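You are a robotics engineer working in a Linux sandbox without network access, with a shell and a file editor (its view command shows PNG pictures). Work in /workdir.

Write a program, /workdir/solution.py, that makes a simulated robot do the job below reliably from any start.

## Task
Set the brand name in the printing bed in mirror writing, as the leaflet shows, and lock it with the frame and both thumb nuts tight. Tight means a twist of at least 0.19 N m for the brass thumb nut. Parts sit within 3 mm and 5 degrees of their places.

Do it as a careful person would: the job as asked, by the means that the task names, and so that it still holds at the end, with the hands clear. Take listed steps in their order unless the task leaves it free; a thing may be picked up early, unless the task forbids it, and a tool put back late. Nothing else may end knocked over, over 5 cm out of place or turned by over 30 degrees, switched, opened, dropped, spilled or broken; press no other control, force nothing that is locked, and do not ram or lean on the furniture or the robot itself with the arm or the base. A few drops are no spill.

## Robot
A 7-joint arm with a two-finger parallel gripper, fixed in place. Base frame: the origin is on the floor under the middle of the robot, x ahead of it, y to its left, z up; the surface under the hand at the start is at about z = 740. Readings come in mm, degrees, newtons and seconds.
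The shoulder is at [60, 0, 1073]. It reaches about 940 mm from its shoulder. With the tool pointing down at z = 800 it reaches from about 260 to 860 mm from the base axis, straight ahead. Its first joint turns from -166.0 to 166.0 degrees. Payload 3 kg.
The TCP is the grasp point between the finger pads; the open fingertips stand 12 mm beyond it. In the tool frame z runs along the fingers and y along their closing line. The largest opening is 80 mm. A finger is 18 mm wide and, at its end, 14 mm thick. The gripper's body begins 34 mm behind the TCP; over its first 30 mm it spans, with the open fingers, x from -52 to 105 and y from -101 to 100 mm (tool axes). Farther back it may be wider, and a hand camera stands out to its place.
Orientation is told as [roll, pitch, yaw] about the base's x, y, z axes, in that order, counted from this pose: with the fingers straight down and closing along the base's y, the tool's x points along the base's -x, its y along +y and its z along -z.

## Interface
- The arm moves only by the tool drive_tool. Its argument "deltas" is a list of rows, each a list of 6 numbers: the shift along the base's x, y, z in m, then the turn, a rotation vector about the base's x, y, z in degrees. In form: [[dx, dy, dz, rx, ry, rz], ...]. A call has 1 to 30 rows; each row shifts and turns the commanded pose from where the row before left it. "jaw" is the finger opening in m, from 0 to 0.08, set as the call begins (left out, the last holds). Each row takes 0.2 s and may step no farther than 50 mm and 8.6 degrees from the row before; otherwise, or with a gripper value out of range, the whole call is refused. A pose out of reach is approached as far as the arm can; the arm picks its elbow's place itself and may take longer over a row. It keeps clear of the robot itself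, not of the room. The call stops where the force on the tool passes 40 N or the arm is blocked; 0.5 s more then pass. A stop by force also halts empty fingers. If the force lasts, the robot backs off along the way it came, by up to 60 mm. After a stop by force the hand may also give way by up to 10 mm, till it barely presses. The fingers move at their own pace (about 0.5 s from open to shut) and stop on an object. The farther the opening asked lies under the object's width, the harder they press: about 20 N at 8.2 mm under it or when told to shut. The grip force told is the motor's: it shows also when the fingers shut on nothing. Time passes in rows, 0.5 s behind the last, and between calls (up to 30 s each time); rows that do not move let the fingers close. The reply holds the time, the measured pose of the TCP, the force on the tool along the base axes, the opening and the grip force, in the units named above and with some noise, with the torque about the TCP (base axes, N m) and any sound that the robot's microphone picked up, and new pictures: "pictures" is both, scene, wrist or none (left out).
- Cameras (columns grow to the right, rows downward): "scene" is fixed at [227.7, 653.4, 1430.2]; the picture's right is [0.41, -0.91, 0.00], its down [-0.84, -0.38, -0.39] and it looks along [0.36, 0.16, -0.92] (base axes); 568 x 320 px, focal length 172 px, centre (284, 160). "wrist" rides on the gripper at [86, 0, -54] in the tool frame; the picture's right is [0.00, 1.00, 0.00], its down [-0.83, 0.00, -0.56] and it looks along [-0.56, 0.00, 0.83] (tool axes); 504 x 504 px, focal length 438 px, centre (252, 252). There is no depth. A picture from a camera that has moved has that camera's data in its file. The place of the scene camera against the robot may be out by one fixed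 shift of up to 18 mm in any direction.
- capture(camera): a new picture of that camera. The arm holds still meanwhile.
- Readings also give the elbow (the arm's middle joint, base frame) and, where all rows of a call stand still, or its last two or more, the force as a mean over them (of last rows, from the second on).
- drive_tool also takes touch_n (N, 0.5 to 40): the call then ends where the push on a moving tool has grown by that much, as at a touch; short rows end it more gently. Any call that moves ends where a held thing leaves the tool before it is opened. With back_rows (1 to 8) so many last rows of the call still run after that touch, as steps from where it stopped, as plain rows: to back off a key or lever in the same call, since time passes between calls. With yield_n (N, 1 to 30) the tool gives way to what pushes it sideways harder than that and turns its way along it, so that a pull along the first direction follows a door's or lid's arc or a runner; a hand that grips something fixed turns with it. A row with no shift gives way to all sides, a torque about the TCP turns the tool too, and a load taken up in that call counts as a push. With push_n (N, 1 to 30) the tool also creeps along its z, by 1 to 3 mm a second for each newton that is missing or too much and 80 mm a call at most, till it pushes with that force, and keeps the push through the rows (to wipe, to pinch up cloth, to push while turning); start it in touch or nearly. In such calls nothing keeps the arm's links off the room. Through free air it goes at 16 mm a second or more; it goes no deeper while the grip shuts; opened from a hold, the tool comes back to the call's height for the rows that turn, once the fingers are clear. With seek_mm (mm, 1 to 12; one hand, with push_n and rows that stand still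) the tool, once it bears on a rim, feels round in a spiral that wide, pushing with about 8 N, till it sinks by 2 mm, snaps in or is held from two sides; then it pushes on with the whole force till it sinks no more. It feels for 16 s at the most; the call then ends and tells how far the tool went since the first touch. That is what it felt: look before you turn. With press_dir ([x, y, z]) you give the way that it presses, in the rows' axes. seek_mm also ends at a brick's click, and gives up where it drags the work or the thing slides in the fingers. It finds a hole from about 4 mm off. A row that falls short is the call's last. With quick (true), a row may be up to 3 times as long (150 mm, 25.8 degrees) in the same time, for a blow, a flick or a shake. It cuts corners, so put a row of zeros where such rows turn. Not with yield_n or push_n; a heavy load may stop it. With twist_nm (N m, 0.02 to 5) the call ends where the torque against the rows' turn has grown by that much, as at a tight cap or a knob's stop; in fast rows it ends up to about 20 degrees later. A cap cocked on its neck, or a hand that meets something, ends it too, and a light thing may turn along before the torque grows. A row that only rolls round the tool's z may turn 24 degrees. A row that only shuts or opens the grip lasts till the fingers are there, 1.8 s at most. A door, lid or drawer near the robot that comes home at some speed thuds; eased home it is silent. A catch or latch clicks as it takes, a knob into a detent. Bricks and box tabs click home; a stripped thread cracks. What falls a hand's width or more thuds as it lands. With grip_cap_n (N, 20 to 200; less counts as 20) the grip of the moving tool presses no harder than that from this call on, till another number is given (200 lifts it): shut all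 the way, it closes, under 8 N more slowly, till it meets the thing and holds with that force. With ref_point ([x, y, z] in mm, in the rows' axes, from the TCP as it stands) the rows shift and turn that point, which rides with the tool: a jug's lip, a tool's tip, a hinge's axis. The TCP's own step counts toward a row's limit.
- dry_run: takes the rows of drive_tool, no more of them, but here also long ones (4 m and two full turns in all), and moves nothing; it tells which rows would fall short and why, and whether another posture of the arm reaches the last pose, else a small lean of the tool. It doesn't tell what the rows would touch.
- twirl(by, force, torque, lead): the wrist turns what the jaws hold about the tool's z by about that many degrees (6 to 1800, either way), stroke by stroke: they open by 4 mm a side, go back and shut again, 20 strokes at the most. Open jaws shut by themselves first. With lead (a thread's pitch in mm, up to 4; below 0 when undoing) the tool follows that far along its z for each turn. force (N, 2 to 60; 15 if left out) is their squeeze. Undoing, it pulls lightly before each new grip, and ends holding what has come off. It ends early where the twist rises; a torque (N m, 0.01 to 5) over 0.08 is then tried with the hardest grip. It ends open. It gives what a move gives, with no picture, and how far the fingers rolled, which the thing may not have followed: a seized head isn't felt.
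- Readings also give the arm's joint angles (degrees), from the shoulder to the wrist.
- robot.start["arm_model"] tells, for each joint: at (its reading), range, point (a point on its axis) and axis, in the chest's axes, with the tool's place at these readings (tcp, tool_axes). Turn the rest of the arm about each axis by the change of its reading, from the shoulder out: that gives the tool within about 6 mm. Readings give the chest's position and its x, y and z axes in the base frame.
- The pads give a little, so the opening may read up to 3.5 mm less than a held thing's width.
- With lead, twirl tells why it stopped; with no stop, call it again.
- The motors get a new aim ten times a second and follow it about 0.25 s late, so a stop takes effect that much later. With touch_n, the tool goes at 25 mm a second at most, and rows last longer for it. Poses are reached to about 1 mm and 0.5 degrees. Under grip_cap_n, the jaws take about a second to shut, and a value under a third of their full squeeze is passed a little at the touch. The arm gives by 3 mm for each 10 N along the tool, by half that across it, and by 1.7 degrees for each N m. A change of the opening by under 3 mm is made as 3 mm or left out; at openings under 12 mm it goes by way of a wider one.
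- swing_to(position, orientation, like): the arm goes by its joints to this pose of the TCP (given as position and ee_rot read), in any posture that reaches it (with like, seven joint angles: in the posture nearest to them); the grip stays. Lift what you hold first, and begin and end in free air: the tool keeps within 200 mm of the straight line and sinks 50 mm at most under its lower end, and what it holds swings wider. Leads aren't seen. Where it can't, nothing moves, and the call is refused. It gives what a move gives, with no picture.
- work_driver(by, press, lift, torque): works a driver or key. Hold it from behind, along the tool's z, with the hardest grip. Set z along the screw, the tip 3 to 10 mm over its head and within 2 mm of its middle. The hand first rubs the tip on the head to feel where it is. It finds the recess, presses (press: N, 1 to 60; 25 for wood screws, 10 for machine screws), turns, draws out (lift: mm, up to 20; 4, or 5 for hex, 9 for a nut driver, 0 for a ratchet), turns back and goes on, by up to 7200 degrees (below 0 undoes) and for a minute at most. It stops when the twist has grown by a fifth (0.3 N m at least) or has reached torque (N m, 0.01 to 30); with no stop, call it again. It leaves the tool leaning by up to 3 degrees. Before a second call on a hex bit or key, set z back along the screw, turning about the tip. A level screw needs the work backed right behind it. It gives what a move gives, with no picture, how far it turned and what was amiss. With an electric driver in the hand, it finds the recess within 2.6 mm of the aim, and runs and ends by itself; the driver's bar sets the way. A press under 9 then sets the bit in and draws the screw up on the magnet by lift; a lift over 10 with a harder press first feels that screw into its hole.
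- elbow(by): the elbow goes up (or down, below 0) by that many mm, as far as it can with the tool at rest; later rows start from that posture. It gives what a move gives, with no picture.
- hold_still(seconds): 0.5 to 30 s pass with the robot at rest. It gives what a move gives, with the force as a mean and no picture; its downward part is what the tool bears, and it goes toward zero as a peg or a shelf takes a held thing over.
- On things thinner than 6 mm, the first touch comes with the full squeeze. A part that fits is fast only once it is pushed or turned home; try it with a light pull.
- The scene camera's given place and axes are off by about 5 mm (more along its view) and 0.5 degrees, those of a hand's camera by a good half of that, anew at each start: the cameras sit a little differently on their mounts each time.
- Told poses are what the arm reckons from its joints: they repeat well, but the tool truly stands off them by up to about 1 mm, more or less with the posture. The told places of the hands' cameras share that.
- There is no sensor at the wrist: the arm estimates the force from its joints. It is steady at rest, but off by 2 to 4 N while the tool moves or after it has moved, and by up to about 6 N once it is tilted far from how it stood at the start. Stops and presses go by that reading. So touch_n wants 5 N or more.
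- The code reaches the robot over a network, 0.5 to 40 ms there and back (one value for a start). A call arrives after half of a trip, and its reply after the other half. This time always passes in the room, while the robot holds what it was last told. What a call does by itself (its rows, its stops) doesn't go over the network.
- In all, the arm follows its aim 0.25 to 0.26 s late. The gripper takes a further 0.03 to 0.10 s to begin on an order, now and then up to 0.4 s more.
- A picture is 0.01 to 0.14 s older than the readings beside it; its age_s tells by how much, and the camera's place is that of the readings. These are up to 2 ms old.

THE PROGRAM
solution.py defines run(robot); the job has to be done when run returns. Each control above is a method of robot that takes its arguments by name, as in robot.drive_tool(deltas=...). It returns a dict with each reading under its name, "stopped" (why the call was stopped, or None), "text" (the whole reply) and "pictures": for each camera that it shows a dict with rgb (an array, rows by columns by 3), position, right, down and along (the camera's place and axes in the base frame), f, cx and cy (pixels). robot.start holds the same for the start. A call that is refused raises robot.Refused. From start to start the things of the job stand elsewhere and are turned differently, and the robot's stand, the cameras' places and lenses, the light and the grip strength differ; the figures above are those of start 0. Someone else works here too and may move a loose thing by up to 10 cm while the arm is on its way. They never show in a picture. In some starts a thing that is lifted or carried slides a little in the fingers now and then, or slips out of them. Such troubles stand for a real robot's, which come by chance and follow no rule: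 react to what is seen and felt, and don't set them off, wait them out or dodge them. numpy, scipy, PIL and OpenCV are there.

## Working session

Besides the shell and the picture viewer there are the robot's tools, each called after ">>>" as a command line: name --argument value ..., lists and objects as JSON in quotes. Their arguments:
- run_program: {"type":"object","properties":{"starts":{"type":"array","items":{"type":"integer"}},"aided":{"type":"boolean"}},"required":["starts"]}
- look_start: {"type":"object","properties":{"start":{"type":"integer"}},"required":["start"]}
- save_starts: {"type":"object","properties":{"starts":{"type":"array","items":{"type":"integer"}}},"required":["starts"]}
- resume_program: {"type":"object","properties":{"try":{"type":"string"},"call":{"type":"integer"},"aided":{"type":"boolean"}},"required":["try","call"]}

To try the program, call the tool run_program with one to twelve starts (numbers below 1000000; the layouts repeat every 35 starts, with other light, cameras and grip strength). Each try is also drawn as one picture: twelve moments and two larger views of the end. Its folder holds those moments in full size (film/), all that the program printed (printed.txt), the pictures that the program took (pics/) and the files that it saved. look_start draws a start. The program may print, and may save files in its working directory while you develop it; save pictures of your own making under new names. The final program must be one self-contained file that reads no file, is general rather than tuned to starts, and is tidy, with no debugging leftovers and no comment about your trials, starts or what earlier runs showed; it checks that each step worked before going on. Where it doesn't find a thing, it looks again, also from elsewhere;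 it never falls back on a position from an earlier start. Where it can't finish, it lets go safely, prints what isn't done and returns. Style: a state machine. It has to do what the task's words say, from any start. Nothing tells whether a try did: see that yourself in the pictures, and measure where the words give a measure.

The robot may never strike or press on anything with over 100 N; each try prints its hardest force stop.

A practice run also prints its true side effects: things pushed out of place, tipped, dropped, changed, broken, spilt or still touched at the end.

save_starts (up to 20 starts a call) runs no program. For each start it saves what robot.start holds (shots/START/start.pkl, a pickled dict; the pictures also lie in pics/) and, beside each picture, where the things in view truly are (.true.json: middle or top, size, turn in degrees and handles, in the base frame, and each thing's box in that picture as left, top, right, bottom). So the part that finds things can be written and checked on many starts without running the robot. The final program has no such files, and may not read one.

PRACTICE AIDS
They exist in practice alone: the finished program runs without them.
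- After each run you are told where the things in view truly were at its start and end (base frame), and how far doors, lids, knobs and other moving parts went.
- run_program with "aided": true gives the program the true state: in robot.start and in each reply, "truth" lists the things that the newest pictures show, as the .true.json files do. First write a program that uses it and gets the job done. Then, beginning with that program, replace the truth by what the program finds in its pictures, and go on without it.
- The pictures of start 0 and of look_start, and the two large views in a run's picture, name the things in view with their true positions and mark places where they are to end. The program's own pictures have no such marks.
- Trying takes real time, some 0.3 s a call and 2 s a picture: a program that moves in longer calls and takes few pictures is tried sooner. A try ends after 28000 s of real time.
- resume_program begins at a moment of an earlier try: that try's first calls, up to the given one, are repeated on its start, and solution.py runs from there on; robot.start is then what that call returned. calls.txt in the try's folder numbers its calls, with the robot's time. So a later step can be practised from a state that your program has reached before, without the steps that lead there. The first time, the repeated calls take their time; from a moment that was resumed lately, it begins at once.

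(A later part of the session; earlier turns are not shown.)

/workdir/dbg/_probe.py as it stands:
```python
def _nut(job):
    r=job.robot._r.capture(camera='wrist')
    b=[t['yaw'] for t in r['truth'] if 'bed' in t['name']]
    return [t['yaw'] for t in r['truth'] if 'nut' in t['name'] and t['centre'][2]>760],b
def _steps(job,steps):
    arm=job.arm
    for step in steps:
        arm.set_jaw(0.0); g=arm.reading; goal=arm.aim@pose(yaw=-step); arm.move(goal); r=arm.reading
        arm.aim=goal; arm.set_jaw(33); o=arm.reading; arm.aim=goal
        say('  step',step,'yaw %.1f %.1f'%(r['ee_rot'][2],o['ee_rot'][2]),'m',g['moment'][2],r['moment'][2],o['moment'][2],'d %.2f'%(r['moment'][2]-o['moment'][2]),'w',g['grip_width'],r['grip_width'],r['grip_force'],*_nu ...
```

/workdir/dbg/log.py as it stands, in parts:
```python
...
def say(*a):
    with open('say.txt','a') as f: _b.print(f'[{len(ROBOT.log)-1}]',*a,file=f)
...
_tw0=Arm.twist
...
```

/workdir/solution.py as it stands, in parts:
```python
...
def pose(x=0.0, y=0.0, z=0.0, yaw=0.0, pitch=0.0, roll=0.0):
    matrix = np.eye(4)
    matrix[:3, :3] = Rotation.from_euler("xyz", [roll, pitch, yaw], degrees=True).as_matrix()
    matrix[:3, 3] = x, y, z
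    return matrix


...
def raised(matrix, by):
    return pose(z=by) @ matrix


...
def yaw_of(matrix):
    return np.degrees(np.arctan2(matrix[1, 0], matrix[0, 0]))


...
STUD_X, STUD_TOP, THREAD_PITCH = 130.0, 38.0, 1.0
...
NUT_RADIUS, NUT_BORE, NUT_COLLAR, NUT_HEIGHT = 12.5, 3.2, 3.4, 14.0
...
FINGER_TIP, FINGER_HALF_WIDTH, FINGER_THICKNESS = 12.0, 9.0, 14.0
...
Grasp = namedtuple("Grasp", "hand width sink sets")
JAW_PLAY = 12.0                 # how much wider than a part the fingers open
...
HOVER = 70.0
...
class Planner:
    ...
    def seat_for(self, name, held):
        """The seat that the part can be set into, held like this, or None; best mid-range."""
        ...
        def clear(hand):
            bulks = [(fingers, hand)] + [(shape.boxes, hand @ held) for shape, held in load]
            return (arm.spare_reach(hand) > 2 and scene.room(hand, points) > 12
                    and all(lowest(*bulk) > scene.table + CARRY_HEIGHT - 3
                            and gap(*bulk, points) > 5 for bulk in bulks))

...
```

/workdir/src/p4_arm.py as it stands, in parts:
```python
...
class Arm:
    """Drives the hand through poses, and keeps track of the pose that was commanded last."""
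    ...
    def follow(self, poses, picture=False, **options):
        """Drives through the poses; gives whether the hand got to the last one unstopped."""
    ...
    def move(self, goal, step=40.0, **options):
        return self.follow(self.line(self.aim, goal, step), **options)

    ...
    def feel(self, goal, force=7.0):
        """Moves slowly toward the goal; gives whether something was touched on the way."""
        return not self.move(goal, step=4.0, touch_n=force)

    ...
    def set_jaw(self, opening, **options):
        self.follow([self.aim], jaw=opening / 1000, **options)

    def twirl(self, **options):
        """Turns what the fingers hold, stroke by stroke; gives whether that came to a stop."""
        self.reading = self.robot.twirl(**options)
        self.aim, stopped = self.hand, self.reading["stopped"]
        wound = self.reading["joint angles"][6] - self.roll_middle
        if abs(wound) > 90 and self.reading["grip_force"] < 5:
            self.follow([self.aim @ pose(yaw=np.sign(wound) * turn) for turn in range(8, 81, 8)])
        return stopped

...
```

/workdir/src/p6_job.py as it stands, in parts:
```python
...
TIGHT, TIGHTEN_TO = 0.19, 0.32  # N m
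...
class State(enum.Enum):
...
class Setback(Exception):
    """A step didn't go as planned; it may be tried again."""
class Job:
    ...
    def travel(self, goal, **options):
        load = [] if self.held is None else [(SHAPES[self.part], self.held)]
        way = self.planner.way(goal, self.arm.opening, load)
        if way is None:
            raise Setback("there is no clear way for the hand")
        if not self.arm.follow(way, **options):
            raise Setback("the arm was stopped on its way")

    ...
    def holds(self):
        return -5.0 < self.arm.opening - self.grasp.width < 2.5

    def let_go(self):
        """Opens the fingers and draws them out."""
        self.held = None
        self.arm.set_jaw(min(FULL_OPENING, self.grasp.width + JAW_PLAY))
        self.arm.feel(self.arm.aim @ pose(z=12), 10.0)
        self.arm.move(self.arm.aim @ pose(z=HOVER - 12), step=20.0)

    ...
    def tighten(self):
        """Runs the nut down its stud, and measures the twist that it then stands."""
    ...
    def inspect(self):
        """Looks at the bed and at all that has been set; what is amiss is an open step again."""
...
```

```bash
cd /workdir && cat src/p6_job.py; cat build.sh; cat dbg/log.py
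```

```text
# ---------------------------------------------------------------------------------------------
# The job
# ---------------------------------------------------------------------------------------------

TABLE_HEIGHT = 740.0            # roughly; it is felt once the bed is found
FULL_OPENING = 80.0
TIGHT, TIGHTEN_TO = 0.19, 0.32  # N m
STEPS = (*BRAND, "frame", *NUTS)
TRIES_PER_STEP = 16


class State(enum.Enum):
    FIND_BED = enum.auto()
    FIND_LEAFLET = enum.auto()
    CALIBRATE = enum.auto()
    SURVEY = enum.auto()
    CHOOSE = enum.auto()
    LOCATE = enum.auto()
    PICK = enum.auto()
    SHIFT = enum.auto()
    SET = enum.auto()
    TIGHTEN = enum.auto()
    INSPECT = enum.auto()
    RECOVER = enum.auto()
    GIVE_UP = enum.auto()
    WITHDRAW = enum.auto()
    DONE = enum.auto()


class Setback(Exception):
    """A step didn't go as planned; it may be tried again."""


class Job:
    """The state machine. Each state is the method of its name, which gives the next state."""

    def __init__(self, robot):
        self.robot = robot
        self.arm = Arm(robot)
        self.camera = Camera(robot.start)
        self.scene = Scene(TABLE_HEIGHT)
        self.planner = Planner(self.arm, self.scene)
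        self.calibrated = False
        self.part = None            # the name of the part being worked on
        self.grasp = None
        self.held = None            # its pose in the hand frame, while it is held
        self.tries = Counter()
        self.tight = set()
        self.trouble = None

    def run(self, state=State.FIND_BED):
        while state is not State.DONE:
            try:
                state = getattr(self, state.name.lower())()
            except (Setback, self.robot.Refused) as setback:
                self.trouble = str(setback)
                state = State.DONE if state in (State.GIVE_UP, State.WITHDRAW) else State.RECOVER

    def open_steps(self):
        return [name for name in STEPS
                if name not in self.scene.seated or name in NUTS and name not in self.tight]

    # Moving and looking

    def view(self):
        held = None if self.held is None else apply(self.held, corners(SHAPES[self.part].boxes))
        return View(self.arm.reading, self.camera, held)

    def travel(self, goal, **options):
        load = [] if self.held is None else [(SHAPES[self.part], self.held)]
        way = self.planner.way(goal, self.arm.opening, load)
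        if way is None:
            raise Setback("there is no clear way for the hand")
        if not self.arm.follow(way, **options):
            raise Setback("the arm was stopped on its way")

    def look_at(self, target, distance, yaws, pitches=(20, 10, 0, -10, -20, -30)):
        """A view of the target from the first of these attitudes that has room, or None."""
        points = np.vstack([self.scene.known_points(), self.scene.clutter])
        for pitch, yaw in itertools.product(pitches, yaws):
            hand = pose(yaw=yaw, pitch=pitch)
            hand[:3, 3] = target - apply(hand @ self.camera.mount, [0, -0.05 * distance, distance])
            if (self.arm.reaches(hand, 10, 20) and self.scene.room(hand, points) > 25
                    and gap(finger_boxes(FULL_OPENING), hand, points) > 25
                    and norm(hand[:2, 3] - self.arm.shoulder[:2]) > 240):
                self.travel(hand, picture=True, jaw=FULL_OPENING / 1000)
                return self.view()
        return None

    def observe(self, views):
        """Notes the loose parts that the views show; gives their names."""
        scene, fits = self.scene, {}
        blocks = [found for view in views for found in find_blocks(view, scene.table)]
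        for letter, found in sorted(blocks, key=lambda each: each[1].matched):
            if letter not in scene.seated and found.matched > 0.65:
                fits[letter] = found.pose
        nuts = [found for view in views for found in find_nuts(view, scene.table)]
        for found in sorted(nuts, key=lambda each: -each.matched):
            free = [nut for nut in NUTS if nut not in scene.seated and nut not in fits]
            taken = [fits.get(nut) for nut in NUTS if nut in fits]
            taken += [scene.bed @ scene.seated[nut] for nut in NUTS if nut in scene.seated]
            if free and all(apart(found.pose, other) > 20 for other in taken):
                fits[min(free, key=lambda nut: apart(scene.loose[nut], found.pose)
                         if nut in scene.loose else 20)] = found.pose
        if "frame" not in scene.seated and (self.part == "frame" or "frame" not in scene.loose):
            found = None
            if "frame" in scene.loose:
                found = fit(views, SHAPES["frame"], scene.loose["frame"], (3, 3, 3, 3, 1, 1))
            if found is None or found.matched < 0.6:
                found = find_frame(views, scene.table)
            if found is not None and found.matched > 0.6 and found.shown > 0.4:
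                fits["frame"] = found.pose
        scene.loose.update(fits)
        for view in views:
            scene.carve(view)
        return set(fits)

    def refit_bed(self, view):
        """The bed's pose as it is seen from close by, where the arm's own errors cancel."""
        scene = self.scene
        found = fit([view], scene.among_seated(BED), scene.bed, (1.5, 1.5, 0.1, 0, 0, 0.2))
        if found.matched < 0.4 and found.shown > 0.1:
            raise Setback("the bed isn't where it was")
        return found.pose

    def refit_held(self, view):
        """Sees how the part lies in the fingers, where it may have slid or swung."""
        shape, spread = SHAPES[self.part], (3, 0.5, 3, 1, 5, 1)
        found = fit_held(view, shape, self.held, spread)
        if found.matched < 0.5:
            guesses = [pose(x, 0, z, 0, pitch) @ self.held for x, z, pitch
                       in itertools.product((-5, 0, 5), (0, -5, -10), (-20, -10, 0, 10, 20))]
            found = max((fit_held(view, shape, guess, spread) for guess in guesses),
                        key=lambda each: each.matched)
        if found.matched < 0.4:
            raise Setback(f"the part '{self.part}' isn't seen in the hand")
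        self.held = found.pose

    def seen_seated(self, view, name):
        """The part's pose in the bed's frame if the view shows it in its seat, else None."""
        scene, seat = self.scene, self.scene.seated[name]
        if name in NUTS:
            fits = [fit([view], NUT, scene.bed @ pose(*seat[:2, 3], z), (0.3, 0.3, 2, 0, 0, 0))
                    for z in (NUT_SEAT, NUT_START)]
            found, within = max(fits, key=lambda each: each.matched), (1.5, 1.5, 8.0, 1, 1, 360)
        else:
            shape = FACES.get(name) or scene.among_seated(SHAPES[name], seat, without=name)
            found = fit([view], shape, scene.bed @ seat, (2, 2, 0.1, 0, 0, 2))
            within = (2.2, 2.0, 1.0, 1, 1, 4.0)
        place = inv(scene.bed) @ found.pose
        if found.matched > 0.55 and any((abs(step_between(seat, place)) < within).all()
                                        for seat in seats_of(name)):
            return place
        return None

    def holds(self):
        return -5.0 < self.arm.opening - self.grasp.width < 2.5

    def let_go(self):
        """Opens the fingers and draws them out."""
        self.held = None
        self.arm.set_jaw(min(FULL_OPENING, self.grasp.width + JAW_PLAY))
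        self.arm.feel(self.arm.aim @ pose(z=12), 10.0)
        self.arm.move(self.arm.aim @ pose(z=HOVER - 12), step=20.0)

    # States

    def find_bed(self):
        """Looks round from high up, to both sides of where the hand is."""
        arm, scene = self.arm, self.scene
        arm.move(raised(arm.aim, max(0.0, scene.table + 350 - arm.aim[2, 3])))
        first = arm.bearing(arm.aim[:3, 3])
        for radius, turn in itertools.product((560, 720, 420), (0, 35, -35, 70, -70)):
            target = arm.shoulder * [1, 1, 0] + apply(pose(yaw=first + turn), [radius, 0, scene.table])
            view = self.look_at(target, 470, [first + turn], (10, 0, -10))
            bed = view and find_bed(view, scene.table, scene.among_seated(BED))
            if bed is not None:
                scene.bed = bed
                return State.INSPECT if self.calibrated else State.FIND_LEAFLET
        raise Setback("the printing bed wasn't found")

    def find_leaflet(self):
        """Finds the leaflet that stands behind the bed, so as to keep clear of it."""
        scene = self.scene
        for distance, x in itertools.product((520, 430), (0, 120, -120)):
            view = self.look_at(apply(scene.bed, [x, 260, 80]), distance, [yaw_of(scene.bed) + 90],
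                                (-10, -20))
            scene.leaflet = view and find_leaflet(view, scene.bed)
            if scene.leaflet is not None:
                break
        return State.CALIBRATE

    def calibrate(self):
        """Finds the camera's mount from views of the bed, and feels the bed's height."""
        scene, arm = self.scene, self.arm
        views = [self.look_at(apply(scene.bed, [0, 0, BED_TOP]), 330, [yaw_of(scene.bed) + turn],
                              (10, 0, -10)) for turn in (20, 100, 180)]
        views = [view for view in views if view]
        found = calibrate(views, scene.bed, 4.0) if views else None
        if found is None or found.matched < 0.5:
            raise Setback("the views of the bed don't agree")
        scene.bed = found.pose
        on_top = scene.bed @ pose(POCKET_LENGTH / 2 + 16, 0, BED_TOP + FINGER_TIP, 180)
        self.travel(raised(on_top, 45), jaw=0.0)
        if arm.feel(raised(on_top, 10)) or not arm.feel(raised(on_top, -10), 5.0):
            raise Setback("the bed's top wasn't felt where it was seen")
        scene.table = scene.bed[2, 3] = arm.hand[2, 3] - FINGER_TIP - BED_TOP
        for x in (60, -100):
            self.travel(scene.bed @ pose(x, 0, 100, 180))
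            arm.set_jaw(FULL_OPENING, picture=True)
            views.append(self.view())
        found = calibrate(views, scene.bed, 0.0)
        if found.matched < 0.5:
            raise Setback("the views of the bed don't agree")
        scene.bed, self.calibrated = found.pose, True
        return State.SURVEY

    def survey(self):
        """Looks over the table round the bed, along two rows and from two sides."""
        views = []
        for y, xs, turn in ((110, range(300, -501, -160), 155), (-70, range(-500, 301, 160), 0)):
            for x in xs:
                target = apply(self.scene.bed, [x, y, 15])
                views.append(self.look_at(target, 400, [self.arm.bearing(target) + turn]))
        self.observe([view for view in views if view])
        return State.CHOOSE

    def choose(self):
        """Takes up the first step that isn't done."""
        if not self.open_steps():
            return State.WITHDRAW
        self.part = self.open_steps()[0]
        self.tries[self.part] += 1
        blocked = self.part in BRAND and "frame" in self.scene.seated
        if blocked or self.tries[self.part] > TRIES_PER_STEP:
            return State.GIVE_UP
        return State.TIGHTEN if self.part in self.scene.seated else State.LOCATE

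    def locate(self):
        """Looks at the part, from further sides where it isn't seen or is hard to get at."""
        name, scene, ranked = self.part, self.scene, []
        self.trouble = f"the part '{name}' wasn't found"
        if name not in scene.loose:
            self.tries[name] += 3
            return State.SURVEY
        seen = False
        for turn in (0, 155, 80, -70):
            target = scene.loose[name][:3, 3] + [0, 0, 15]
            view = self.look_at(target, 380 if name == "frame" or turn and not seen else 280,
                                [self.arm.bearing(target) + turn], (10, 20, 0, -10, -20))
            seen |= view is not None and name in self.observe([view])
            ranked = self.planner.ranked_grasps(name, scene.loose[name]) if seen else []
            if ranked and ranked[0][0] < 30:
                break
        if not seen:
            del scene.loose[name]
            return State.SURVEY
        if not ranked:
            raise Setback(f"the part '{name}' can't be reached")
        self.grasp = ranked[0][1]
        return State.PICK

    def pick(self):
        name, scene, arm, grasp = self.part, self.scene, self.arm, self.grasp
        place = scene.loose[name]
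        self.travel(place @ grasp.hand @ pose(z=HOVER), picture=True,
                    jaw=(grasp.width + JAW_PLAY) / 1000)
        spread = {"frame": (2, 2, 1, 1, 0.3, 0.5), **dict.fromkeys(NUTS, (2, 2, 0.1, 0, 0, 0))}
        found = fit([self.view()], SHAPES[name], place, spread.get(name, (2, 2, 0.1, 0, 0, 2)))
        if found.matched < 0.5:
            raise Setback(f"the part '{name}' isn't where it was")
        scene.loose[name] = found.pose
        hand = found.pose @ grasp.hand
        arm.move(hand @ pose(z=HOVER - 10))
        arm.feel(hand @ pose(z=-grasp.sink), 7.0)
        if step_between(hand, arm.hand)[2] > 2.5:
            raise Setback(f"the hand met something over the part '{name}'")
        arm.set_jaw(0.0)
        if not self.holds():
            raise Setback(f"the part '{name}' wasn't gripped")
        x, _, z, _, pitch, _ = step_between(arm.hand, hand)
        self.held = pose(x, 0, z, 0, pitch) @ inv(grasp.hand)
        del scene.loose[name]
        rise = scene.table + CARRY_HEIGHT + 5 - lowest(SHAPES[name].boxes, found.pose)
        if not arm.move(raised(arm.aim, max(rise, 20.0)), step=15.0, picture=True):
            raise Setback(f"the part '{name}' wasn't lifted")
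        self.refit_held(self.view())
        return State.SET if grasp.sets else State.SHIFT

    def shift(self):
        """Puts the part down where it can be taken with a grasp that sets it."""
        name, arm = self.part, self.arm
        place = self.planner.free_place(name, self.held, self.grasp.width + JAW_PLAY)
        if place is None:
            raise Setback(f"there is no free place for the part '{name}'")
        self.travel(raised(place, CARRY_HEIGHT + 5) @ inv(self.held), picture=True)
        self.refit_held(self.view())
        arm.move(raised(place, CARRY_HEIGHT) @ inv(self.held))
        arm.feel(raised(place, -6) @ inv(self.held), 7.0)
        if not self.holds() or lowest(SHAPES[name].boxes, arm.hand @ self.held) > place[2, 3] + 6:
            raise Setback(f"the part '{name}' wasn't put down")
        self.scene.loose[name] = place
        self.let_go()
        return State.CHOOSE

    def set(self):
        """Lowers the part into its seat by feel, swaying it where it catches."""
        name, scene, arm = self.part, self.scene, self.arm
        seat = self.planner.seat_for(name, self.held)
        if seat is None:
            return State.SHIFT
        mouth, home, sway = ENTRIES[name]
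        aside = pose(x=-3.0) if name in BRAND[1:] else pose()
        self.travel(raised(scene.bed @ aside @ seat, CARRY_HEIGHT + 2 - seat[2, 3]) @ inv(self.held),
                    picture=True)
        view = self.view()
        self.refit_held(view)
        if self.planner.seat_for(name, self.held) is None:
            return State.SHIFT
        bed = scene.bed if name == "frame" else self.refit_bed(view)
        hand = bed @ seat @ inv(self.held)
        clearance = mouth + 2 - seat[2, 3]
        arm.feel(raised(bed @ aside @ seat, clearance) @ inv(self.held))
        arm.settle(raised(hand, clearance), self.held[:3, 3])
        for attempt in range(4):
            if attempt:
                arm.jiggle(sway, 6.0)
            arm.feel(raised(arm.aim, hand[2, 3] - 3 - arm.aim[2, 3]))
            short = (arm.hand @ self.held)[2, 3] - scene.table - home
            if short < 1.8 or not self.holds():
                break
        if short >= 1.8 or name in NUTS and short < -3.0 or not self.holds():
            raise Setback(f"the part '{name}' didn't go into its seat")
        scene.seated[name] = seat
        if name in NUTS:
            return State.TIGHTEN
        self.let_go()
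        return State.INSPECT

    def tighten(self):
        """Runs the nut down its stud, and measures the twist that it then stands."""
        name, scene, arm = self.part, self.scene, self.arm
        held = pose(z=-FINGER_TIP - 4)
        grip = scene.bed @ self.planner.seat_for(name, held) @ inv(held)
        self.grasp = Grasp(inv(held), 2 * NUT_RADIUS, 0, True)
        if self.held is None:
            self.travel(raised(grip, HOVER), jaw=(self.grasp.width + JAW_PLAY) / 1000)
            if arm.feel(grip):
                raise Setback(f"the hand met something over the {name}")
        self.held = None
        for _ in range(6):
            if arm.twirl(by=1800, torque=TIGHTEN_TO, lead=THREAD_PITCH):
                break
            arm.move(raised(arm.aim, grip[2, 3] - arm.aim[2, 3]))
        arm.set_jaw(self.grasp.width + JAW_PLAY)
        arm.move(grip)
        idle = arm.twist(grip)
        arm.move(grip)
        arm.set_jaw(0.0)
        if self.holds() and arm.twist(grip) - idle >= TIGHT:
            self.tight.add(name)
        self.trouble = f"the {name} didn't get tight"
        self.let_go()
        return State.INSPECT

    def inspect(self):
        """Looks at the bed and at all that has been set; what is amiss is an open step again."""
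        scene, amiss = self.scene, list(self.scene.seated)
        for turn, pitch in ((90, 5), (110, 15), (70, -5)):
            view = self.look_at(apply(scene.bed, [0, 0, BED_TOP]), 330, [yaw_of(scene.bed) + turn],
                                (pitch, -10, -20))
            if view is None:
                continue
            bed = fit([view], scene.among_seated(BED), scene.bed, (2, 2, 0.1, 0, 0, 1))
            if bed.matched < 0.5:
                return State.FIND_BED
            scene.bed = bed.pose
            for name in list(amiss):
                place = self.seen_seated(view, name)
                if place is not None:
                    amiss.remove(name)
                    if name in NUTS and place[2, 3] > NUT_SEAT + 1.5:
                        self.tight.discard(name)
            if not amiss:
                break
        for name in amiss:
            self.trouble = f"the part '{name}' isn't in its seat"
            scene.loose[name] = scene.bed @ scene.seated.pop(name)
            self.tight.discard(name)
        return State.CHOOSE

    def recover(self):
        """Gets the hand clear after a setback, and sees what it still holds."""
        name, scene, arm = self.part, self.scene, self.arm
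        self.tries[name] += 1
        if self.tries[name] > TRIES_PER_STEP:
            return State.GIVE_UP
        arm.follow([arm.aim] * 2)
        if self.held is not None and not self.holds():
            place = arm.hand @ self.held
            scene.loose[name], self.held = pose(*place[:2, 3], scene.table, yaw_of(place)), None
        if self.held is None:
            arm.set_jaw(min(FULL_OPENING, arm.opening + JAW_PLAY))
            arm.feel(arm.aim @ pose(z=max(0.0, scene.table + 90 - arm.aim[2, 3])), 15.0)
            return State.INSPECT if self.calibrated else State.FIND_BED
        rise = scene.table + CARRY_HEIGHT + 5 - lowest(SHAPES[name].boxes, arm.hand @ self.held)
        arm.feel(raised(arm.aim, max(0.0, rise)), 15.0)
        return State.SET if self.grasp.sets and self.tries[name] % 3 == 2 else State.SHIFT

    def give_up(self):
        """Sets down what is held, and tells what isn't done."""
        print(f"Not done: {', '.join(self.open_steps())}. Last trouble: {self.trouble}.")
        if self.held is not None:
            drop = lowest(SHAPES[self.part].boxes, self.arm.hand @ self.held) - self.scene.table
            self.arm.feel(raised(self.arm.aim, -drop - 5))
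            self.let_go()
        return State.WITHDRAW

    def withdraw(self):
        self.arm.move(raised(self.arm.aim, max(0.0, self.scene.table + 220 - self.arm.aim[2, 3])))
        return State.DONE


def run(robot):
    Job(robot).run()
#!/bin/bash
cd /workdir; cat src/p*.py > main.py
if [ "$1" = clean ]; then cp main.py solution.py; else cat main.py dbg/log.py ${1:+dbg/$1.py} > solution.py; fi
python3 -m py_compile solution.py


import pickle as _pickle, time as _time, traceback as _tb, builtins as _b, functools as _ft
_STATES={}
def say(*a):
    with open('say.txt','a') as f: _b.print(f'[{len(ROBOT.log)-1}]',*a,file=f)
def _p(M):
    return '('+' '.join('%.1f'%v for v in M[:3,3])+' | '+' '.join('%.1f'%v for v in Rotation.from_matrix(M[:3,:3]).as_euler('xyz',degrees=True))+')'
class _Logged:
    def __init__(s,robot):
        s._r=robot; s.start=robot.start; s.Refused=robot.Refused; s.log=[('start',{},s._strip(robot.start))]
    def _strip(s,r):
        r=dict(r); r['pictures']={k:{**v,'rgb':None} for k,v in r.get('pictures',{}).items()}; return r
    def __getattr__(s,name):
        def call(**kw):
            r=getattr(s._r,name)(**kw); s.log.append((name,kw,s._strip(r)))
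            if name not in ('drive_tool',): say('   ',name,r['position'],r['grip_width'],{k:v for k,v in r.items() if k in ('fingers rolled','stopped','heard')})
            elif r['stopped'] or r.get('heard'): say('    stop:',('touch' if 'as much as was asked' in (r['stopped'] or '') else (r['stopped'] or '')[:110]),r['position'],r['force'],r['grip_width'],r.get('heard') or '')
            return r
        return call
def _wrap_state(n):
    f=getattr(Job,n)
    def g(self):
        global JOB; JOB=self
        _STATES[len(ROBOT.log)-1,n]=_pickle.dumps(({k:v for k,v in vars(self).items() if k not in ('robot','arm','scene','planner','camera','grasp')},self.grasp and tuple(self.grasp),{k:v for k,v in vars(self.scene).items() if k not in ('cells','votes')},self.camera.told_mount,self.camera.mount,{k:v for k,v in vars(self.arm).items() if k not in ('robot','reading')}))
        say(n.upper(),self.part or '', 't=%.0f'%self.arm.reading['t'])
        try: r=f(self)
        except Exception as e: say('  !!',type(e).__name__,e); raise
        if n=='locate' and r is State.PICK: say('    grasp',_p(self.grasp.hand),self.grasp[1:],'at',_p(inv(self.scene.bed)@self.scene.loose[self.part]))
        if n=='pick': say('    width',self.arm.opening,'force',self.arm.reading['grip_force'],self.arm.reading['force'])
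        if n=='set' and self.part in self.scene.seated: pass
        if n=='calibrate': say('    table %.1f'%self.scene.table,'mount',_p(inv(self.camera.told_mount)@self.camera.mount),'leaflet',self.scene.leaflet is not None)
        if n=='survey': say('    loose',list(self.scene.loose))
        return r
    setattr(Job,n,g)
for _s in State:
    if _s.name not in ('DONE','CHOOSE'): _wrap_state(_s.name.lower())
_LAST=[]
_rh=Job.refit_held
def _refit_held(self,view):
    old=self.held; _rh(self,view); m=_fh(view,SHAPES[self.part],self.held,(.01,)*6); say('    held',_p(self.held),'change',_p(self.held@inv(old)),'m%.2f s%.2f'%m[1:])
Job.refit_held=_refit_held
_fh=fit_held
def fit_held(view,shape,guess,*a):
    r=_fh(view,shape,guess,*a); _LAST[:]=[r]; return r
_rb=Job.refit_bed
def _refit_bed(self,view):
    old=self.scene.bed; r=_rb(self,view); say('    bed change',_p(inv(old)@r),'m%.2f s%.2f'%_LF[0][1:]); return r
Job.refit_bed=_refit_bed
_ss=Job.seen_seated
def _seen(self,view,name):
    r=_ss(self,view,name); f=_LF[0]
    if r is None or name==self.part: say('    seated',name,'NO' if r is None else 'ok',_p(inv(self.scene.bed@self.scene.seated[name])@f.pose),'m%.2f'%f.matched)
    return r
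Job.seen_seated=_seen
_LF=[None]; _fit=fit
def fit(*a,**k):
    r=_LF[0]=_fit(*a,**k); return r
_tw0=Arm.twist
def _twist(self,*a):
    r=_tw0(self,*a); say('    twist %.2f'%r,[x[2]['moment'][2] for x in ROBOT.log[-8:]],self.reading['grip_force']); return r
Arm.twist=_twist
_jg=Arm.jiggle
def _jig(self,*a):
    say('    jiggle'); return _jg(self,*a)
Arm.jiggle=_jig
_run=globals().get('run')
def run(robot):
    global ROBOT
    ROBOT=r=_Logged(robot); t=_time.time()
    try: (globals().get('experiment') or _run)(r)
    except Exception: say(_tb.format_exc()); raise
    finally:
        _pickle.dump(r.log,open('log.pkl','wb')); print('real',round(_time.time()-t),'cpu',round(_time.process_time()),'calls',len(r.log))
        _pickle.dump(_STATES,open('states.pkl','wb'))
        if 'JOB' in globals(): _pickle.dump((JOB.scene.table,JOB.scene.bed,JOB.scene.leaflet,JOB.camera.mount),open('cal.pkl','wb'))
```

>>> resume_program --try "017_start0" --call 198 --aided true

```text
start 0: the program ran to its end; ended at 749 s after 147 calls; force stops 0; side effects: none; picture: runs/020_start0/film.png
truly, at the start (base frame, mm): letter m block middle [156.0, 732.0, 756.0], turned 19.0 degrees; letter a block middle [228.0, 483.0, 756.0], turned -6.0 degrees; letter r block middle [571.0, 411.0, 756.0], turned 25.0 degrees; letter l block middle [441.0, 312.0, 756.0], turned -161.0 degrees; letter i block middle [361.0, 310.0, 756.0], turned 163.0 degrees; letter c block middle [104.0, 632.0, 756.0], turned -132.0 degrees; letter o block middle [323.0, 387.0, 756.0], turned 13.0 degrees; letter t block middle [107.0, 784.0, 756.0], turned -106.0 degrees; locking frame middle [255.0, 777.0, 742.0], turned -47.0 degrees; brass thumb nut middle [227.0, 660.0,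 747.0], turned 20.0 degrees; brass thumb nut middle [561.0, 346.0, 747.0], turned -141.0 degrees; printing bed middle [359.0, 501.0, 759.0], turned -45.0 degrees; frame rest middle [440.0, 582.0, 747.0], turned -45.0 degrees
truly, at the end (base frame, mm): letter m block middle [412.0, 446.0, 768.0], turned -46.0 degrees; letter a block middle [392.0, 466.0, 768.0], turned -46.0 degrees; letter r block middle [375.0, 484.0, 768.0], turned -46.0 degrees; letter l block middle [360.0, 499.0, 768.0], turned -46.0 degrees; letter i block middle [348.0, 511.0, 768.0], turned -46.0 degrees; letter c block middle [336.0, 523.0, 768.0], turned -46.0 degrees; letter o block middle [319.0, 540.0, 768.0], turned 134.0 degrees; letter t block middle [303.0, 556.0, 768.0], turned -46.0 degrees; locking frame middle [358.0, 500.0, 764.0], turned -45.0 degrees; brass thumb nut middle [450.0, 407.0, 774.0], turned 11.0 degrees; brass thumb nut middle [561.0, 346.0, 747.0], turned -141.0 degrees; printing bed middle [358.0, 500.0, 759.0], turned -46.0 degrees; frame rest middle [440.0, 582.0, 747.0], turned -45.0 degrees; leaflet middle [644.0, 685.0, 873.0], turned -39.0 degrees
real 393 cpu 1 calls 112
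```

```bash
cd /workdir && cat runs/020_start0/say.txt | cut -c1-260
```

```text
[0] ([48.0], [-45.0])
[2]     twirl [450.8, 410.0, 784.6] 37.8 {'stopped': 'the twist at the wrist rose to the torque asked for', 'fingers rolled': 2.0}
[2] ([37.0], [-45.0])
[6]   step 5 yaw 155.3 155.2 m -0.01 0.17 -0.05 d 0.22 w 24.4 24.4 19.6 [32.0] [-45.0]
[9]   step 5 yaw 150.3 150.2 m -0.06 0.12 -0.05 d 0.17 w 24.4 24.4 20.2 [27.0] [-45.0]
[12]   step 5 yaw 145.3 145.0 m -0.05 0.05 0.08 d -0.03 w 24.4 24.4 20.3 [25.0] [-45.0]
[15]   step 5 yaw 140.2 140.2 m 0.05 0.12 0.12 d 0.00 w 24.4 24.4 19.5 [25.0] [-45.0]
[18]   step 5 yaw 134.8 134.8 m 0.12 -0.18 -0.19 d 0.01 w 24.4 24.1 19.8 [25.0] [-45.0]
[21]   step 5 yaw 130.4 129.9 m -0.2 0.11 0.09 d 0.02 w 23.9 23.7 19.7 [24.0] [-45.0]
[24]   step 5 yaw 125.4 124.9 m 0.12 0.23 -0.04 d 0.27 w 23.7 23.7 20.1 [21.0] [-45.0]
[27]   step 5 yaw 120.4 119.9 m -0.03 0.28 -0.01 d 0.29 w 23.7 23.7 20.1 [17.0] [-45.0]
[30]   step 5 yaw 115.4 114.9 m 0.04 0.23 0.12 d 0.11 w 23.7 24.1 19.9 [17.0] [-45.0]
[33]   step 5 yaw 110.3 109.8 m 0.11 0.2 0.01 d 0.19 w 24.1 24.4 20.6 [17.0] [-45.0]
[36]   step 5 yaw 105.1 105.1 m 0.01 0.03 -0.09 d 0.12 w 24.4 24.4 20.6 [17.0] [-45.0]
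[39]   step 5 yaw 100.3 99.7 m -0.15 0.01 0.07 d -0.06 w 24.4 24.4 20.3 [16.0] [-45.0]
[42]   step 5 yaw 95.1 95.1 m 0.01 -0.09 -0.05 d -0.04 w 24.1 23.9 20.3 [17.0] [-45.0]
[45]   step 5 yaw 90.4 89.8 m -0.05 0.23 -0.07 d 0.30 w 23.9 23.7 20.1 [16.0] [-45.0]
[48]   step 5 yaw 85.2 85.2 m -0.15 0.17 -0.05 d 0.22 w 23.7 24.1 19.4 [16.0] [-45.0]
[51]   step 5 yaw 80.3 79.8 m -0.08 0.2 -0.11 d 0.31 w 24.1 24.4 20.2 [16.0] [-45.0]
[54]   step 5 yaw 75.1 75.1 m -0.13 0.1 -0.03 d 0.13 w 24.4 24.4 20.1 [16.0] [-45.0]
[57]   step 5 yaw 70.0 70.0 m -0.11 0.14 0.15 d -0.01 w 24.4 24.4 20.1 [16.0] [-45.0]
[60]   step 5 yaw 65.0 65.0 m -0.02 0.03 0.02 d 0.01 w 24.4 23.9 19.5 [16.0] [-45.0]
[63]   step 5 yaw 60.2 60.0 m -0.05 0.08 -0.1 d 0.18 w 23.9 23.9 20.0 [16.0] [-45.0]
[66]   step 5 yaw 55.3 54.8 m 0.01 0.07 -0.08 d 0.15 w 23.7 24.1 20.0 [16.0] [-45.0]
[69]   step 5 yaw 50.3 49.8 m -0.11 0.18 -0.03 d 0.21 w 24.1 24.4 20.2 [16.0] [-45.0]
[72]   step 5 yaw 45.2 45.1 m -0.07 0.04 -0.04 d 0.08 w 24.4 24.4 19.7 [15.0] [-45.0]
[75]   step 5 yaw 40.2 40.1 m -0.08 0.01 -0.06 d 0.07 w 24.4 24.4 20.0 [15.0] [-45.0]
[78]   step 5 yaw 35.1 35.1 m -0.06 0.15 0.1 d 0.05 w 24.4 23.9 20.1 [15.0] [-45.0]
[81]   step 5 yaw 30.5 30.0 m 0.0 0.1 -0.06 d 0.16 w 23.9 23.9 20.0 [15.0] [-45.0]
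[85] 37deg/s ([15.0], [-45.0])
[89] 37deg/s ([14.0], [-45.0])
[93] 37deg/s ([14.0], [-45.0])
[97] 110deg/s ([13.0], [-45.0]) [0.0, 0.1, 27.9]
[101] 110deg/s ([13.0], [-45.0]) [0.0, -0.2, 28.2]
[105] 110deg/s ([12.0], [-45.0]) [0.0, 0.0, 28.4]
[107]     twirl [451.2, 409.4, 783.2] 38.4 {'stopped': None, 'fingers rolled': 360.0}
[108] ([13.0], [-45.0])
[110]     twirl [449.3, 407.6, 784.3] 38.4 {'stopped': None, 'fingers rolled': 360.0}
[111] ([11.0], [-46.0])
```

```bash
cd /workdir; for s in 0 9 30; do echo == $s; grep -n -E "twirl|twist|TIGHTEN" runs/017_start$s/say.txt | cut -c1-220 | head -24; done
```

```text
== 0
124:[195] TIGHTEN first nut t=403
125:[196]     twirl [451.7, 409.7, 784.7] 38.2 {'stopped': None, 'fingers rolled': 1090.0}
126:[198]     twirl [450.6, 409.4, 781.3] 37.8 {'stopped': None, 'fingers rolled': 1070.0}
127:[200]     twirl [450.0, 408.6, 783.7] 37.4 {'stopped': 'the twist at the wrist rose to the torque asked for', 'fingers rolled': 642.0}
128:[210]     twist 0.03 [0.06, 0.01, -0.02, -0.01, 0.15, -0.04, 0.02, 0.12] 0.1
129:[220]     twist 0.18 [-0.12, 0.18, 0.13, 0.24, 0.21, 0.26, 0.1, 0.16] 20.3
132:[224] TIGHTEN first nut t=631
133:[227]     twirl [450.0, 407.4, 785.3] 37.8 {'stopped': None, 'fingers rolled': 611.0}
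134:[229]     twirl [448.6, 406.7, 784.6] 37.4 {'stopped': 'the twist at the wrist rose to the torque asked for', 'fingers rolled': 484.0}
135:[239]     twist -0.03 [0.08, 0.01, -0.16, 0.1, -0.02, -0.03, -0.03, -0.11] 0.0
136:[249]     twist 0.10 [-0.09, -0.1, 0.11, 0.17, 0.2, 0.16, 0.19, -0.02] 19.3
139:[253] TIGHTEN first nut t=788
140:[256]     twirl [448.3, 406.4, 784.9] 38.4 {'stopped': None, 'fingers rolled': 1080.0}
141:[258]     twirl [448.6, 405.6, 784.1] 37.8 {'stopped': None, 'fingers rolled': 429.0}
142:[260]     twirl [449.5, 405.0, 784.0] 37.8 {'stopped': None, 'fingers rolled': 483.0}
143:[262]     twirl [447.7, 404.4, 784.4] 37.4 {'stopped': 'the twist at the wrist rose to the torque asked for', 'fingers rolled': 491.0}
144:[272]     twist 0.00 [0.07, -0.07, 0.0, 0.02, -0.16, 0.05, 0.02, 0.15] 0.1
145:[282]     twist 0.11 [0.12, 0.22, 0.07, -0.08, 0.25, 0.12, 0.08, 0.12] 20.4
148:[286] TIGHTEN first nut t=1068
149:[289]     twirl [448.2, 403.8, 783.3] 38.4 {'stopped': 'the twist at the wrist rose to the torque asked for', 'fingers rolled': 261.0}
150:[299]     twist -0.03 [0.06, -0.01, -0.1, -0.06, -0.01, 0.12, -0.09, -0.09] 0.0
151:[309]     twist 0.10 [0.02, 0.0, 0.02, -0.02, 0.13, 0.18, 0.15, 0.24] 20.3
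154:[313] TIGHTEN first nut t=1128
155:[316]     twirl [447.5, 401.7, 783.5] 38.4 {'stopped': None, 'fingers rolled': 1080.0}
== 9
132:[208] TIGHTEN first nut t=445
133:[209]     twirl [430.6, 557.9, 785.4] 37.8 {'stopped': None, 'fingers rolled': 1070.0}
134:[211]     twirl [430.1, 558.1, 782.7] 37.8 {'stopped': None, 'fingers rolled': 900.0}
135:[213]     twirl [430.0, 557.3, 781.3] 38.0 {'stopped': 'the twist at the wrist rose to the torque asked for', 'fingers rolled': 554.0}
136:[223]     twist -0.11 [-0.08, -0.13, -0.08, -0.01, -0.1, -0.17, -0.17, -0.09] 0.0
137:[233]     twist 0.14 [0.33, 0.26, 0.32, 0.3, 0.21, -0.02, 0.01, -0.08] 23.2
149:[250] TIGHTEN second nut t=677
150:[251]     twirl [169.8, 558.4, 786.0] 37.8 {'stopped': None, 'fingers rolled': 1070.0}
151:[253]     twirl [170.1, 558.0, 781.9] 37.8 {'stopped': None, 'fingers rolled': 1080.0}
152:[255]     twirl [169.7, 557.7, 784.5] 38.0 {'stopped': None, 'fingers rolled': 900.0}
153:[257]     twirl [169.7, 556.9, 783.3] 38.0 {'stopped': None, 'fingers rolled': 900.0}
154:[259]     twirl [169.4, 557.0, 784.6] 38.2 {'stopped': 'it turns too hard, or the strokes slip, at about 0.28 N m', 'fingers rolled': 432.0}
155:[269]     twist 0.01 [0.04, 0.06, 0.06, 0.0, -0.06, 0.01, -0.01, 0.01] 0.0
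156:[279]     twist -0.01 [0.15, 0.1, 0.01, -0.03, -0.07, -0.05, 0.04, -0.05] 23.5
159:[283] TIGHTEN second nut t=1024
160:[286]     twirl [169.4, 556.8, 784.5] 37.8 {'stopped': None, 'fingers rolled': 600.0}
161:[288]     twirl [168.8, 556.7, 783.4] 37.3 {'stopped': 'the twist at the wrist rose to the torque asked for', 'fingers rolled': 190.0}
162:[298]     twist -0.01 [0.0, -0.1, -0.07, -0.07, 0.01, 0.02, 0.1, 0.04] 0.1
163:[308]     twist 0.14 [0.27, 0.36, 0.15, 0.14, 0.09, 0.09, 0.1, 0.04] 23.3
166:[312] TIGHTEN second nut t=1164
167:[315]     twirl [168.4, 556.6, 786.4] 38.0 {'stopped': None, 'fingers rolled': 846.0}
168:[317]     twirl [168.5, 555.7, 784.3] 37.8 {'stopped': None, 'fingers rolled': 540.0}
169:[319]     twirl [170.2, 554.6, 785.4] 37.8 {'stopped': None, 'fingers rolled': 777.0}
170:[321]     twirl [167.8, 554.7, 783.8] 37.1 {'stopped': None, 'fingers rolled': 906.0}
== 30
147:[235] TIGHTEN first nut t=476
148:[236]     twirl [417.1, 444.0, 785.0] 37.8 {'stopped': None, 'fingers rolled': 1080.0}
149:[238]     twirl [416.9, 443.9, 783.6] 37.8 {'stopped': None, 'fingers rolled': 1080.0}
150:[240]     twirl [415.2, 443.6, 784.4] 37.5 {'stopped': 'the twist at the wrist rose to the torque asked for', 'fingers rolled': 286.0}
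151:[250]     twist -0.02 [-0.05, -0.05, -0.04, 0.01, -0.04, 0.05, 0.02, -0.08] 0.0
152:[260]     twist 0.12 [0.36, 0.25, 0.16, 0.15, 0.22, 0.02, 0.04, 0.0] 31.3
155:[264] TIGHTEN first nut t=670
156:[267]     twirl [415.6, 442.0, 785.2] 37.8 {'stopped': 'the twist at the wrist rose to the torque asked for', 'fingers rolled': 421.0}
157:[277]     twist -0.02 [-0.1, 0.0, 0.04, -0.02, -0.04, -0.07, -0.01, -0.01] 0.1
158:[287]     twist 0.20 [0.32, 0.38, 0.29, 0.28, 0.2, 0.09, 0.14, 0.0] 30.7
170:[301] TIGHTEN second nut t=762
171:[302]     twirl [233.5, 628.1, 785.1] 37.8 {'stopped': None, 'fingers rolled': 1070.0}
172:[304]     twirl [233.2, 627.5, 782.1] 37.8 {'stopped': None, 'fingers rolled': 1080.0}
173:[306]     twirl [233.2, 627.7, 784.3] 37.8 {'stopped': 'the twist at the wrist rose to the torque asked for', 'fingers rolled': 336.0}
174:[316]     twist -0.01 [0.09, 0.02, -0.04, -0.02, -0.07, 0.01, 0.04, 0.0] 0.0
175:[326]     twist 0.08 [0.24, 0.24, 0.1, 0.09, 0.0, -0.02, 0.05, 0.11] 31.4
178:[330] TIGHTEN second nut t=965
179:[333]     twirl [232.6, 627.3, 785.2] 37.5 {'stopped': None, 'fingers rolled': 890.0}
180:[335]     twirl [233.5, 628.0, 785.6] 37.8 {'stopped': None, 'fingers rolled': 676.0}
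181:[337]     twirl [233.6, 627.4, 784.9] 37.8 {'stopped': 'the twist at the wrist rose to the torque asked for', 'fingers rolled': 393.0}
182:[347]     twist 0.10 [0.09, 0.09, 0.03, 0.06, 0.12, 0.16, 0.09, 0.12] 0.0
183:[357]     twist 0.25 [-0.03, 0.22, 0.18, 0.4, 0.31, 0.26, 0.19, 0.18] 30.7
186:[361] TIGHTEN second nut t=1181
187:[364]     twirl [233.2, 627.2, 785.2] 37.8 {'stopped': 'the twist at the wrist rose to the torque asked for', 'fingers rolled': 637.0}
```

```bash
cd /workdir && python3 - <<'EOF'
import re
p='src/p4_arm.py'; s=open(p).read()
i=s.index('    def twirl(self')
s=s[:i]+'''    def roll(self, by):
        """Turns the hand about its own axis, which the arm does in long rows."""
        turns = np.linspace(0, by, int(abs(by) / 23) + 2)[1:]
        return self.follow([self.aim @ pose(yaw=turn) for turn in turns])

    def roll_to(self, angle):
        """Turns the last joint to this angle from the middle of its range."""
        return self.roll(self.reading["joint angles"][6] - self.roll_middle - angle)

    def stroke(self, end):
        """Screws on what the fingers hold; gives whether they slid, which its knurls betray."""
        self.move(raised(self.aim, -0.7 * THREAD_PITCH))
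        self.roll_to(end)
        openings = [self.opening]
        for _ in range(2):
            self.roll(-10)
            openings.append(self.opening)
        return np.ptp(openings) > 0.35

    def twist(self, opening):
        """Grips and screws on a little; gives the torque that goes as the fingers open again."""
        self.set_jaw(0.0)
        self.roll(-5)
        loaded = self.reading["moment"][2]
        self.set_jaw(opening)
        return loaded - self.reading["moment"][2]


'''
open(p,'w').write(s)
p='src/p6_job.py'; s=open(p).read()
i=s.index('    def tighten(self)'); j=s.index('    def inspect(self)')
s=s[:i]+'''    def tighten(self):
        """Screws the nut down until the fingers slide on it, and measures the twist it stands."""
        name, scene, arm = self.part, self.scene, self.arm
        self.grasp = Grasp(pose(z=FINGER_TIP + 4), 2 * NUT_RADIUS, 0, True)
        grip = scene.bed @ self.planner.seat_for(name, inv(self.grasp.hand)) @ self.grasp.hand
        opening = self.grasp.width + JAW_PLAY
        if self.held is None:
            self.travel(raised(grip, HOVER), jaw=opening / 1000)
            if arm.feel(grip):
                raise Setback(f"the hand met something over the {name}")
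        self.held, self.trouble = None, f"the {name} didn't get tight"
        for _ in range(NUT_STROKES):
            arm.set_jaw(0.0, grip_cap_n=NUT_GRIP)
            if not self.holds():
                break
            slid = arm.stroke(end=110)
            arm.set_jaw(opening)
            arm.roll_to(-130)
            arm.move(pose(*grip[:3, 3], yaw_of(arm.aim)))
            if slid and max(arm.twist(opening) for _ in range(12)) >= TIGHT:
                self.tight.add(name)
                break
        self.let_go()
        return State.INSPECT

'''+s[j:]
s=s.replace('TIGHT, TIGHTEN_TO = 0.19, 0.32  # N m\n','TIGHT = 0.19                    # N m\nNUT_GRIP = 30.0                 # N; with it the fingers slide at well over that twist\nNUT_STROKES = 14\n')
open(p,'w').write(s)
p='dbg/log.py'; s=open(p).read()
i=s.index('_tw0=Arm.twist'); j=s.index('_jg=Arm.jiggle')
s=s[:i]+'''_tw0=Arm.twist
_TW=[]
def _twist(self,*a):
    r=_tw0(self,*a); _TW.append('%.2f'%r)
    if len(_TW)==12: say('    twist',*_TW,ROBOT.log[-2][2]['grip_force']); _TW.clear()
    return r
Arm.twist=_twist
_st0=Arm.stroke
def _stroke(self,**k):
    r=_st0(self,**k); L=[x[2] for x in ROBOT.log[-5:]]; say('    stroke',r,[x['grip_width'] for x in L],[x['moment'][2] for x in L],L[-1]['force'],L[-1]['position'],L[-1]['grip_force']); return r
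Arm.stroke=_stroke
'''+s[j:]
open(p,'w').write(s)
EOF
cat resume.py; rm dbg/_probe.py; python3 resume.py 017_start0 195 && tail -c 300 solution.py
```

```text
# python3 resume.py RUN CALL [state] : builds solution.py that goes on from that state
import pickle,sys,base64,os,zlib
run,call=sys.argv[1],int(sys.argv[2]); S=pickle.load(open(f'runs/{run}/states.pkl','rb'))
keys=[k for k in S if k[0]==call and (len(sys.argv)<4 or k[1]==sys.argv[3])]; k=keys[0]; print(k)
import numpy as np
from PIL import Image
start=pickle.load(open(f'runs/{run}/log.pkl','rb'))[0][2]
open('dbg/_resume.py','w').write(f'''
def experiment(robot):
    import base64,zlib
    job_vars,grasp,scene_vars,told,mount,arm_vars=_pickle.loads(zlib.decompress(base64.b64decode({base64.b64encode(zlib.compress(S[k]))!r})))
    now=robot.start; robot.start=_pickle.loads(base64.b64decode({base64.b64encode(pickle.dumps(start))!r}))
    job=Job(robot); robot.start=job.arm.reading=now
    vars(job).update(job_vars); job.grasp=grasp and Grasp(*grasp); vars(job.scene).update(scene_vars); vars(job.arm).update(arm_vars)
    job.camera.told_mount,job.camera.mount=told,mount
    globals().get('tweak',lambda j:0)(job)
    job.run(State.{(sys.argv[4] if len(sys.argv)>4 else k[1]).upper()})
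''')
os.system('./build.sh _resume')
(195, 'tighten')
b(robot); robot.start=job.arm.reading=now
    vars(job).update(job_vars); job.grasp=grasp and Grasp(*grasp); vars(job.scene).update(scene_vars); vars(job.arm).update(arm_vars)
    job.camera.told_mount,job.camera.mount=told,mount
    globals().get('tweak',lambda j:0)(job)
    job.run(State.TIGHTEN)
```

>>> resume_program --try "017_start0" --call 195 --aided true

```text
start 0: the program ran to its end; ended at 705 s after 256 calls; force stops 0; side effects: none; picture: runs/021_start0/film.png
truly, at the start (base frame, mm): letter m block middle [156.0, 732.0, 756.0], turned 19.0 degrees; letter a block middle [228.0, 483.0, 756.0], turned -6.0 degrees; letter r block middle [571.0, 411.0, 756.0], turned 25.0 degrees; letter l block middle [441.0, 312.0, 756.0], turned -161.0 degrees; letter i block middle [361.0, 310.0, 756.0], turned 163.0 degrees; letter c block middle [104.0, 632.0, 756.0], turned -132.0 degrees; letter o block middle [323.0, 387.0, 756.0], turned 13.0 degrees; letter t block middle [107.0, 784.0, 756.0], turned -106.0 degrees; locking frame middle [255.0, 777.0, 742.0], turned -47.0 degrees; brass thumb nut middle [227.0, 660.0, 747.0], turned 20.0 degrees; brass thumb nut middle [561.0, 346.0, 747.0], turned -141.0 degrees; printing bed middle [359.0, 501.0, 759.0], turned -45.0 degrees; frame rest middle [440.0, 582.0, 747.0], turned -45.0 degrees
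truly, at the end (base frame, mm): letter m block middle [412.0, 447.0, 768.0], turned -45.0 degrees; letter a block middle [392.0, 467.0, 768.0], turned -45.0 degrees; letter r block middle [375.0, 485.0, 768.0], turned -45.0 degrees; letter l block middle [360.0, 500.0, 768.0], turned -45.0 degrees; letter i block middle [348.0, 511.0, 768.0], turned -45.0 degrees; letter c block middle [336.0, 524.0, 768.0], turned -45.0 degrees; letter o block middle [319.0, 540.0, 768.0], turned 135.0 degrees; letter t block middle [303.0, 557.0, 768.0], turned -45.0 degrees; locking frame middle [358.0, 501.0, 764.0], turned -45.0 degrees; brass thumb nut middle [450.0, 409.0, 774.0], turned 14.0 degrees; brass thumb nut middle [266.0, 593.0, 774.0], turned -72.0 degrees; printing bed middle [358.0, 501.0, 759.0], turned -45.0 degrees; frame rest middle [440.0, 582.0, 747.0], turned -45.0 degrees; leaflet middle [644.0, 685.0, 873.0], turned -39.0 degrees
real 465 cpu 2 calls 257
```

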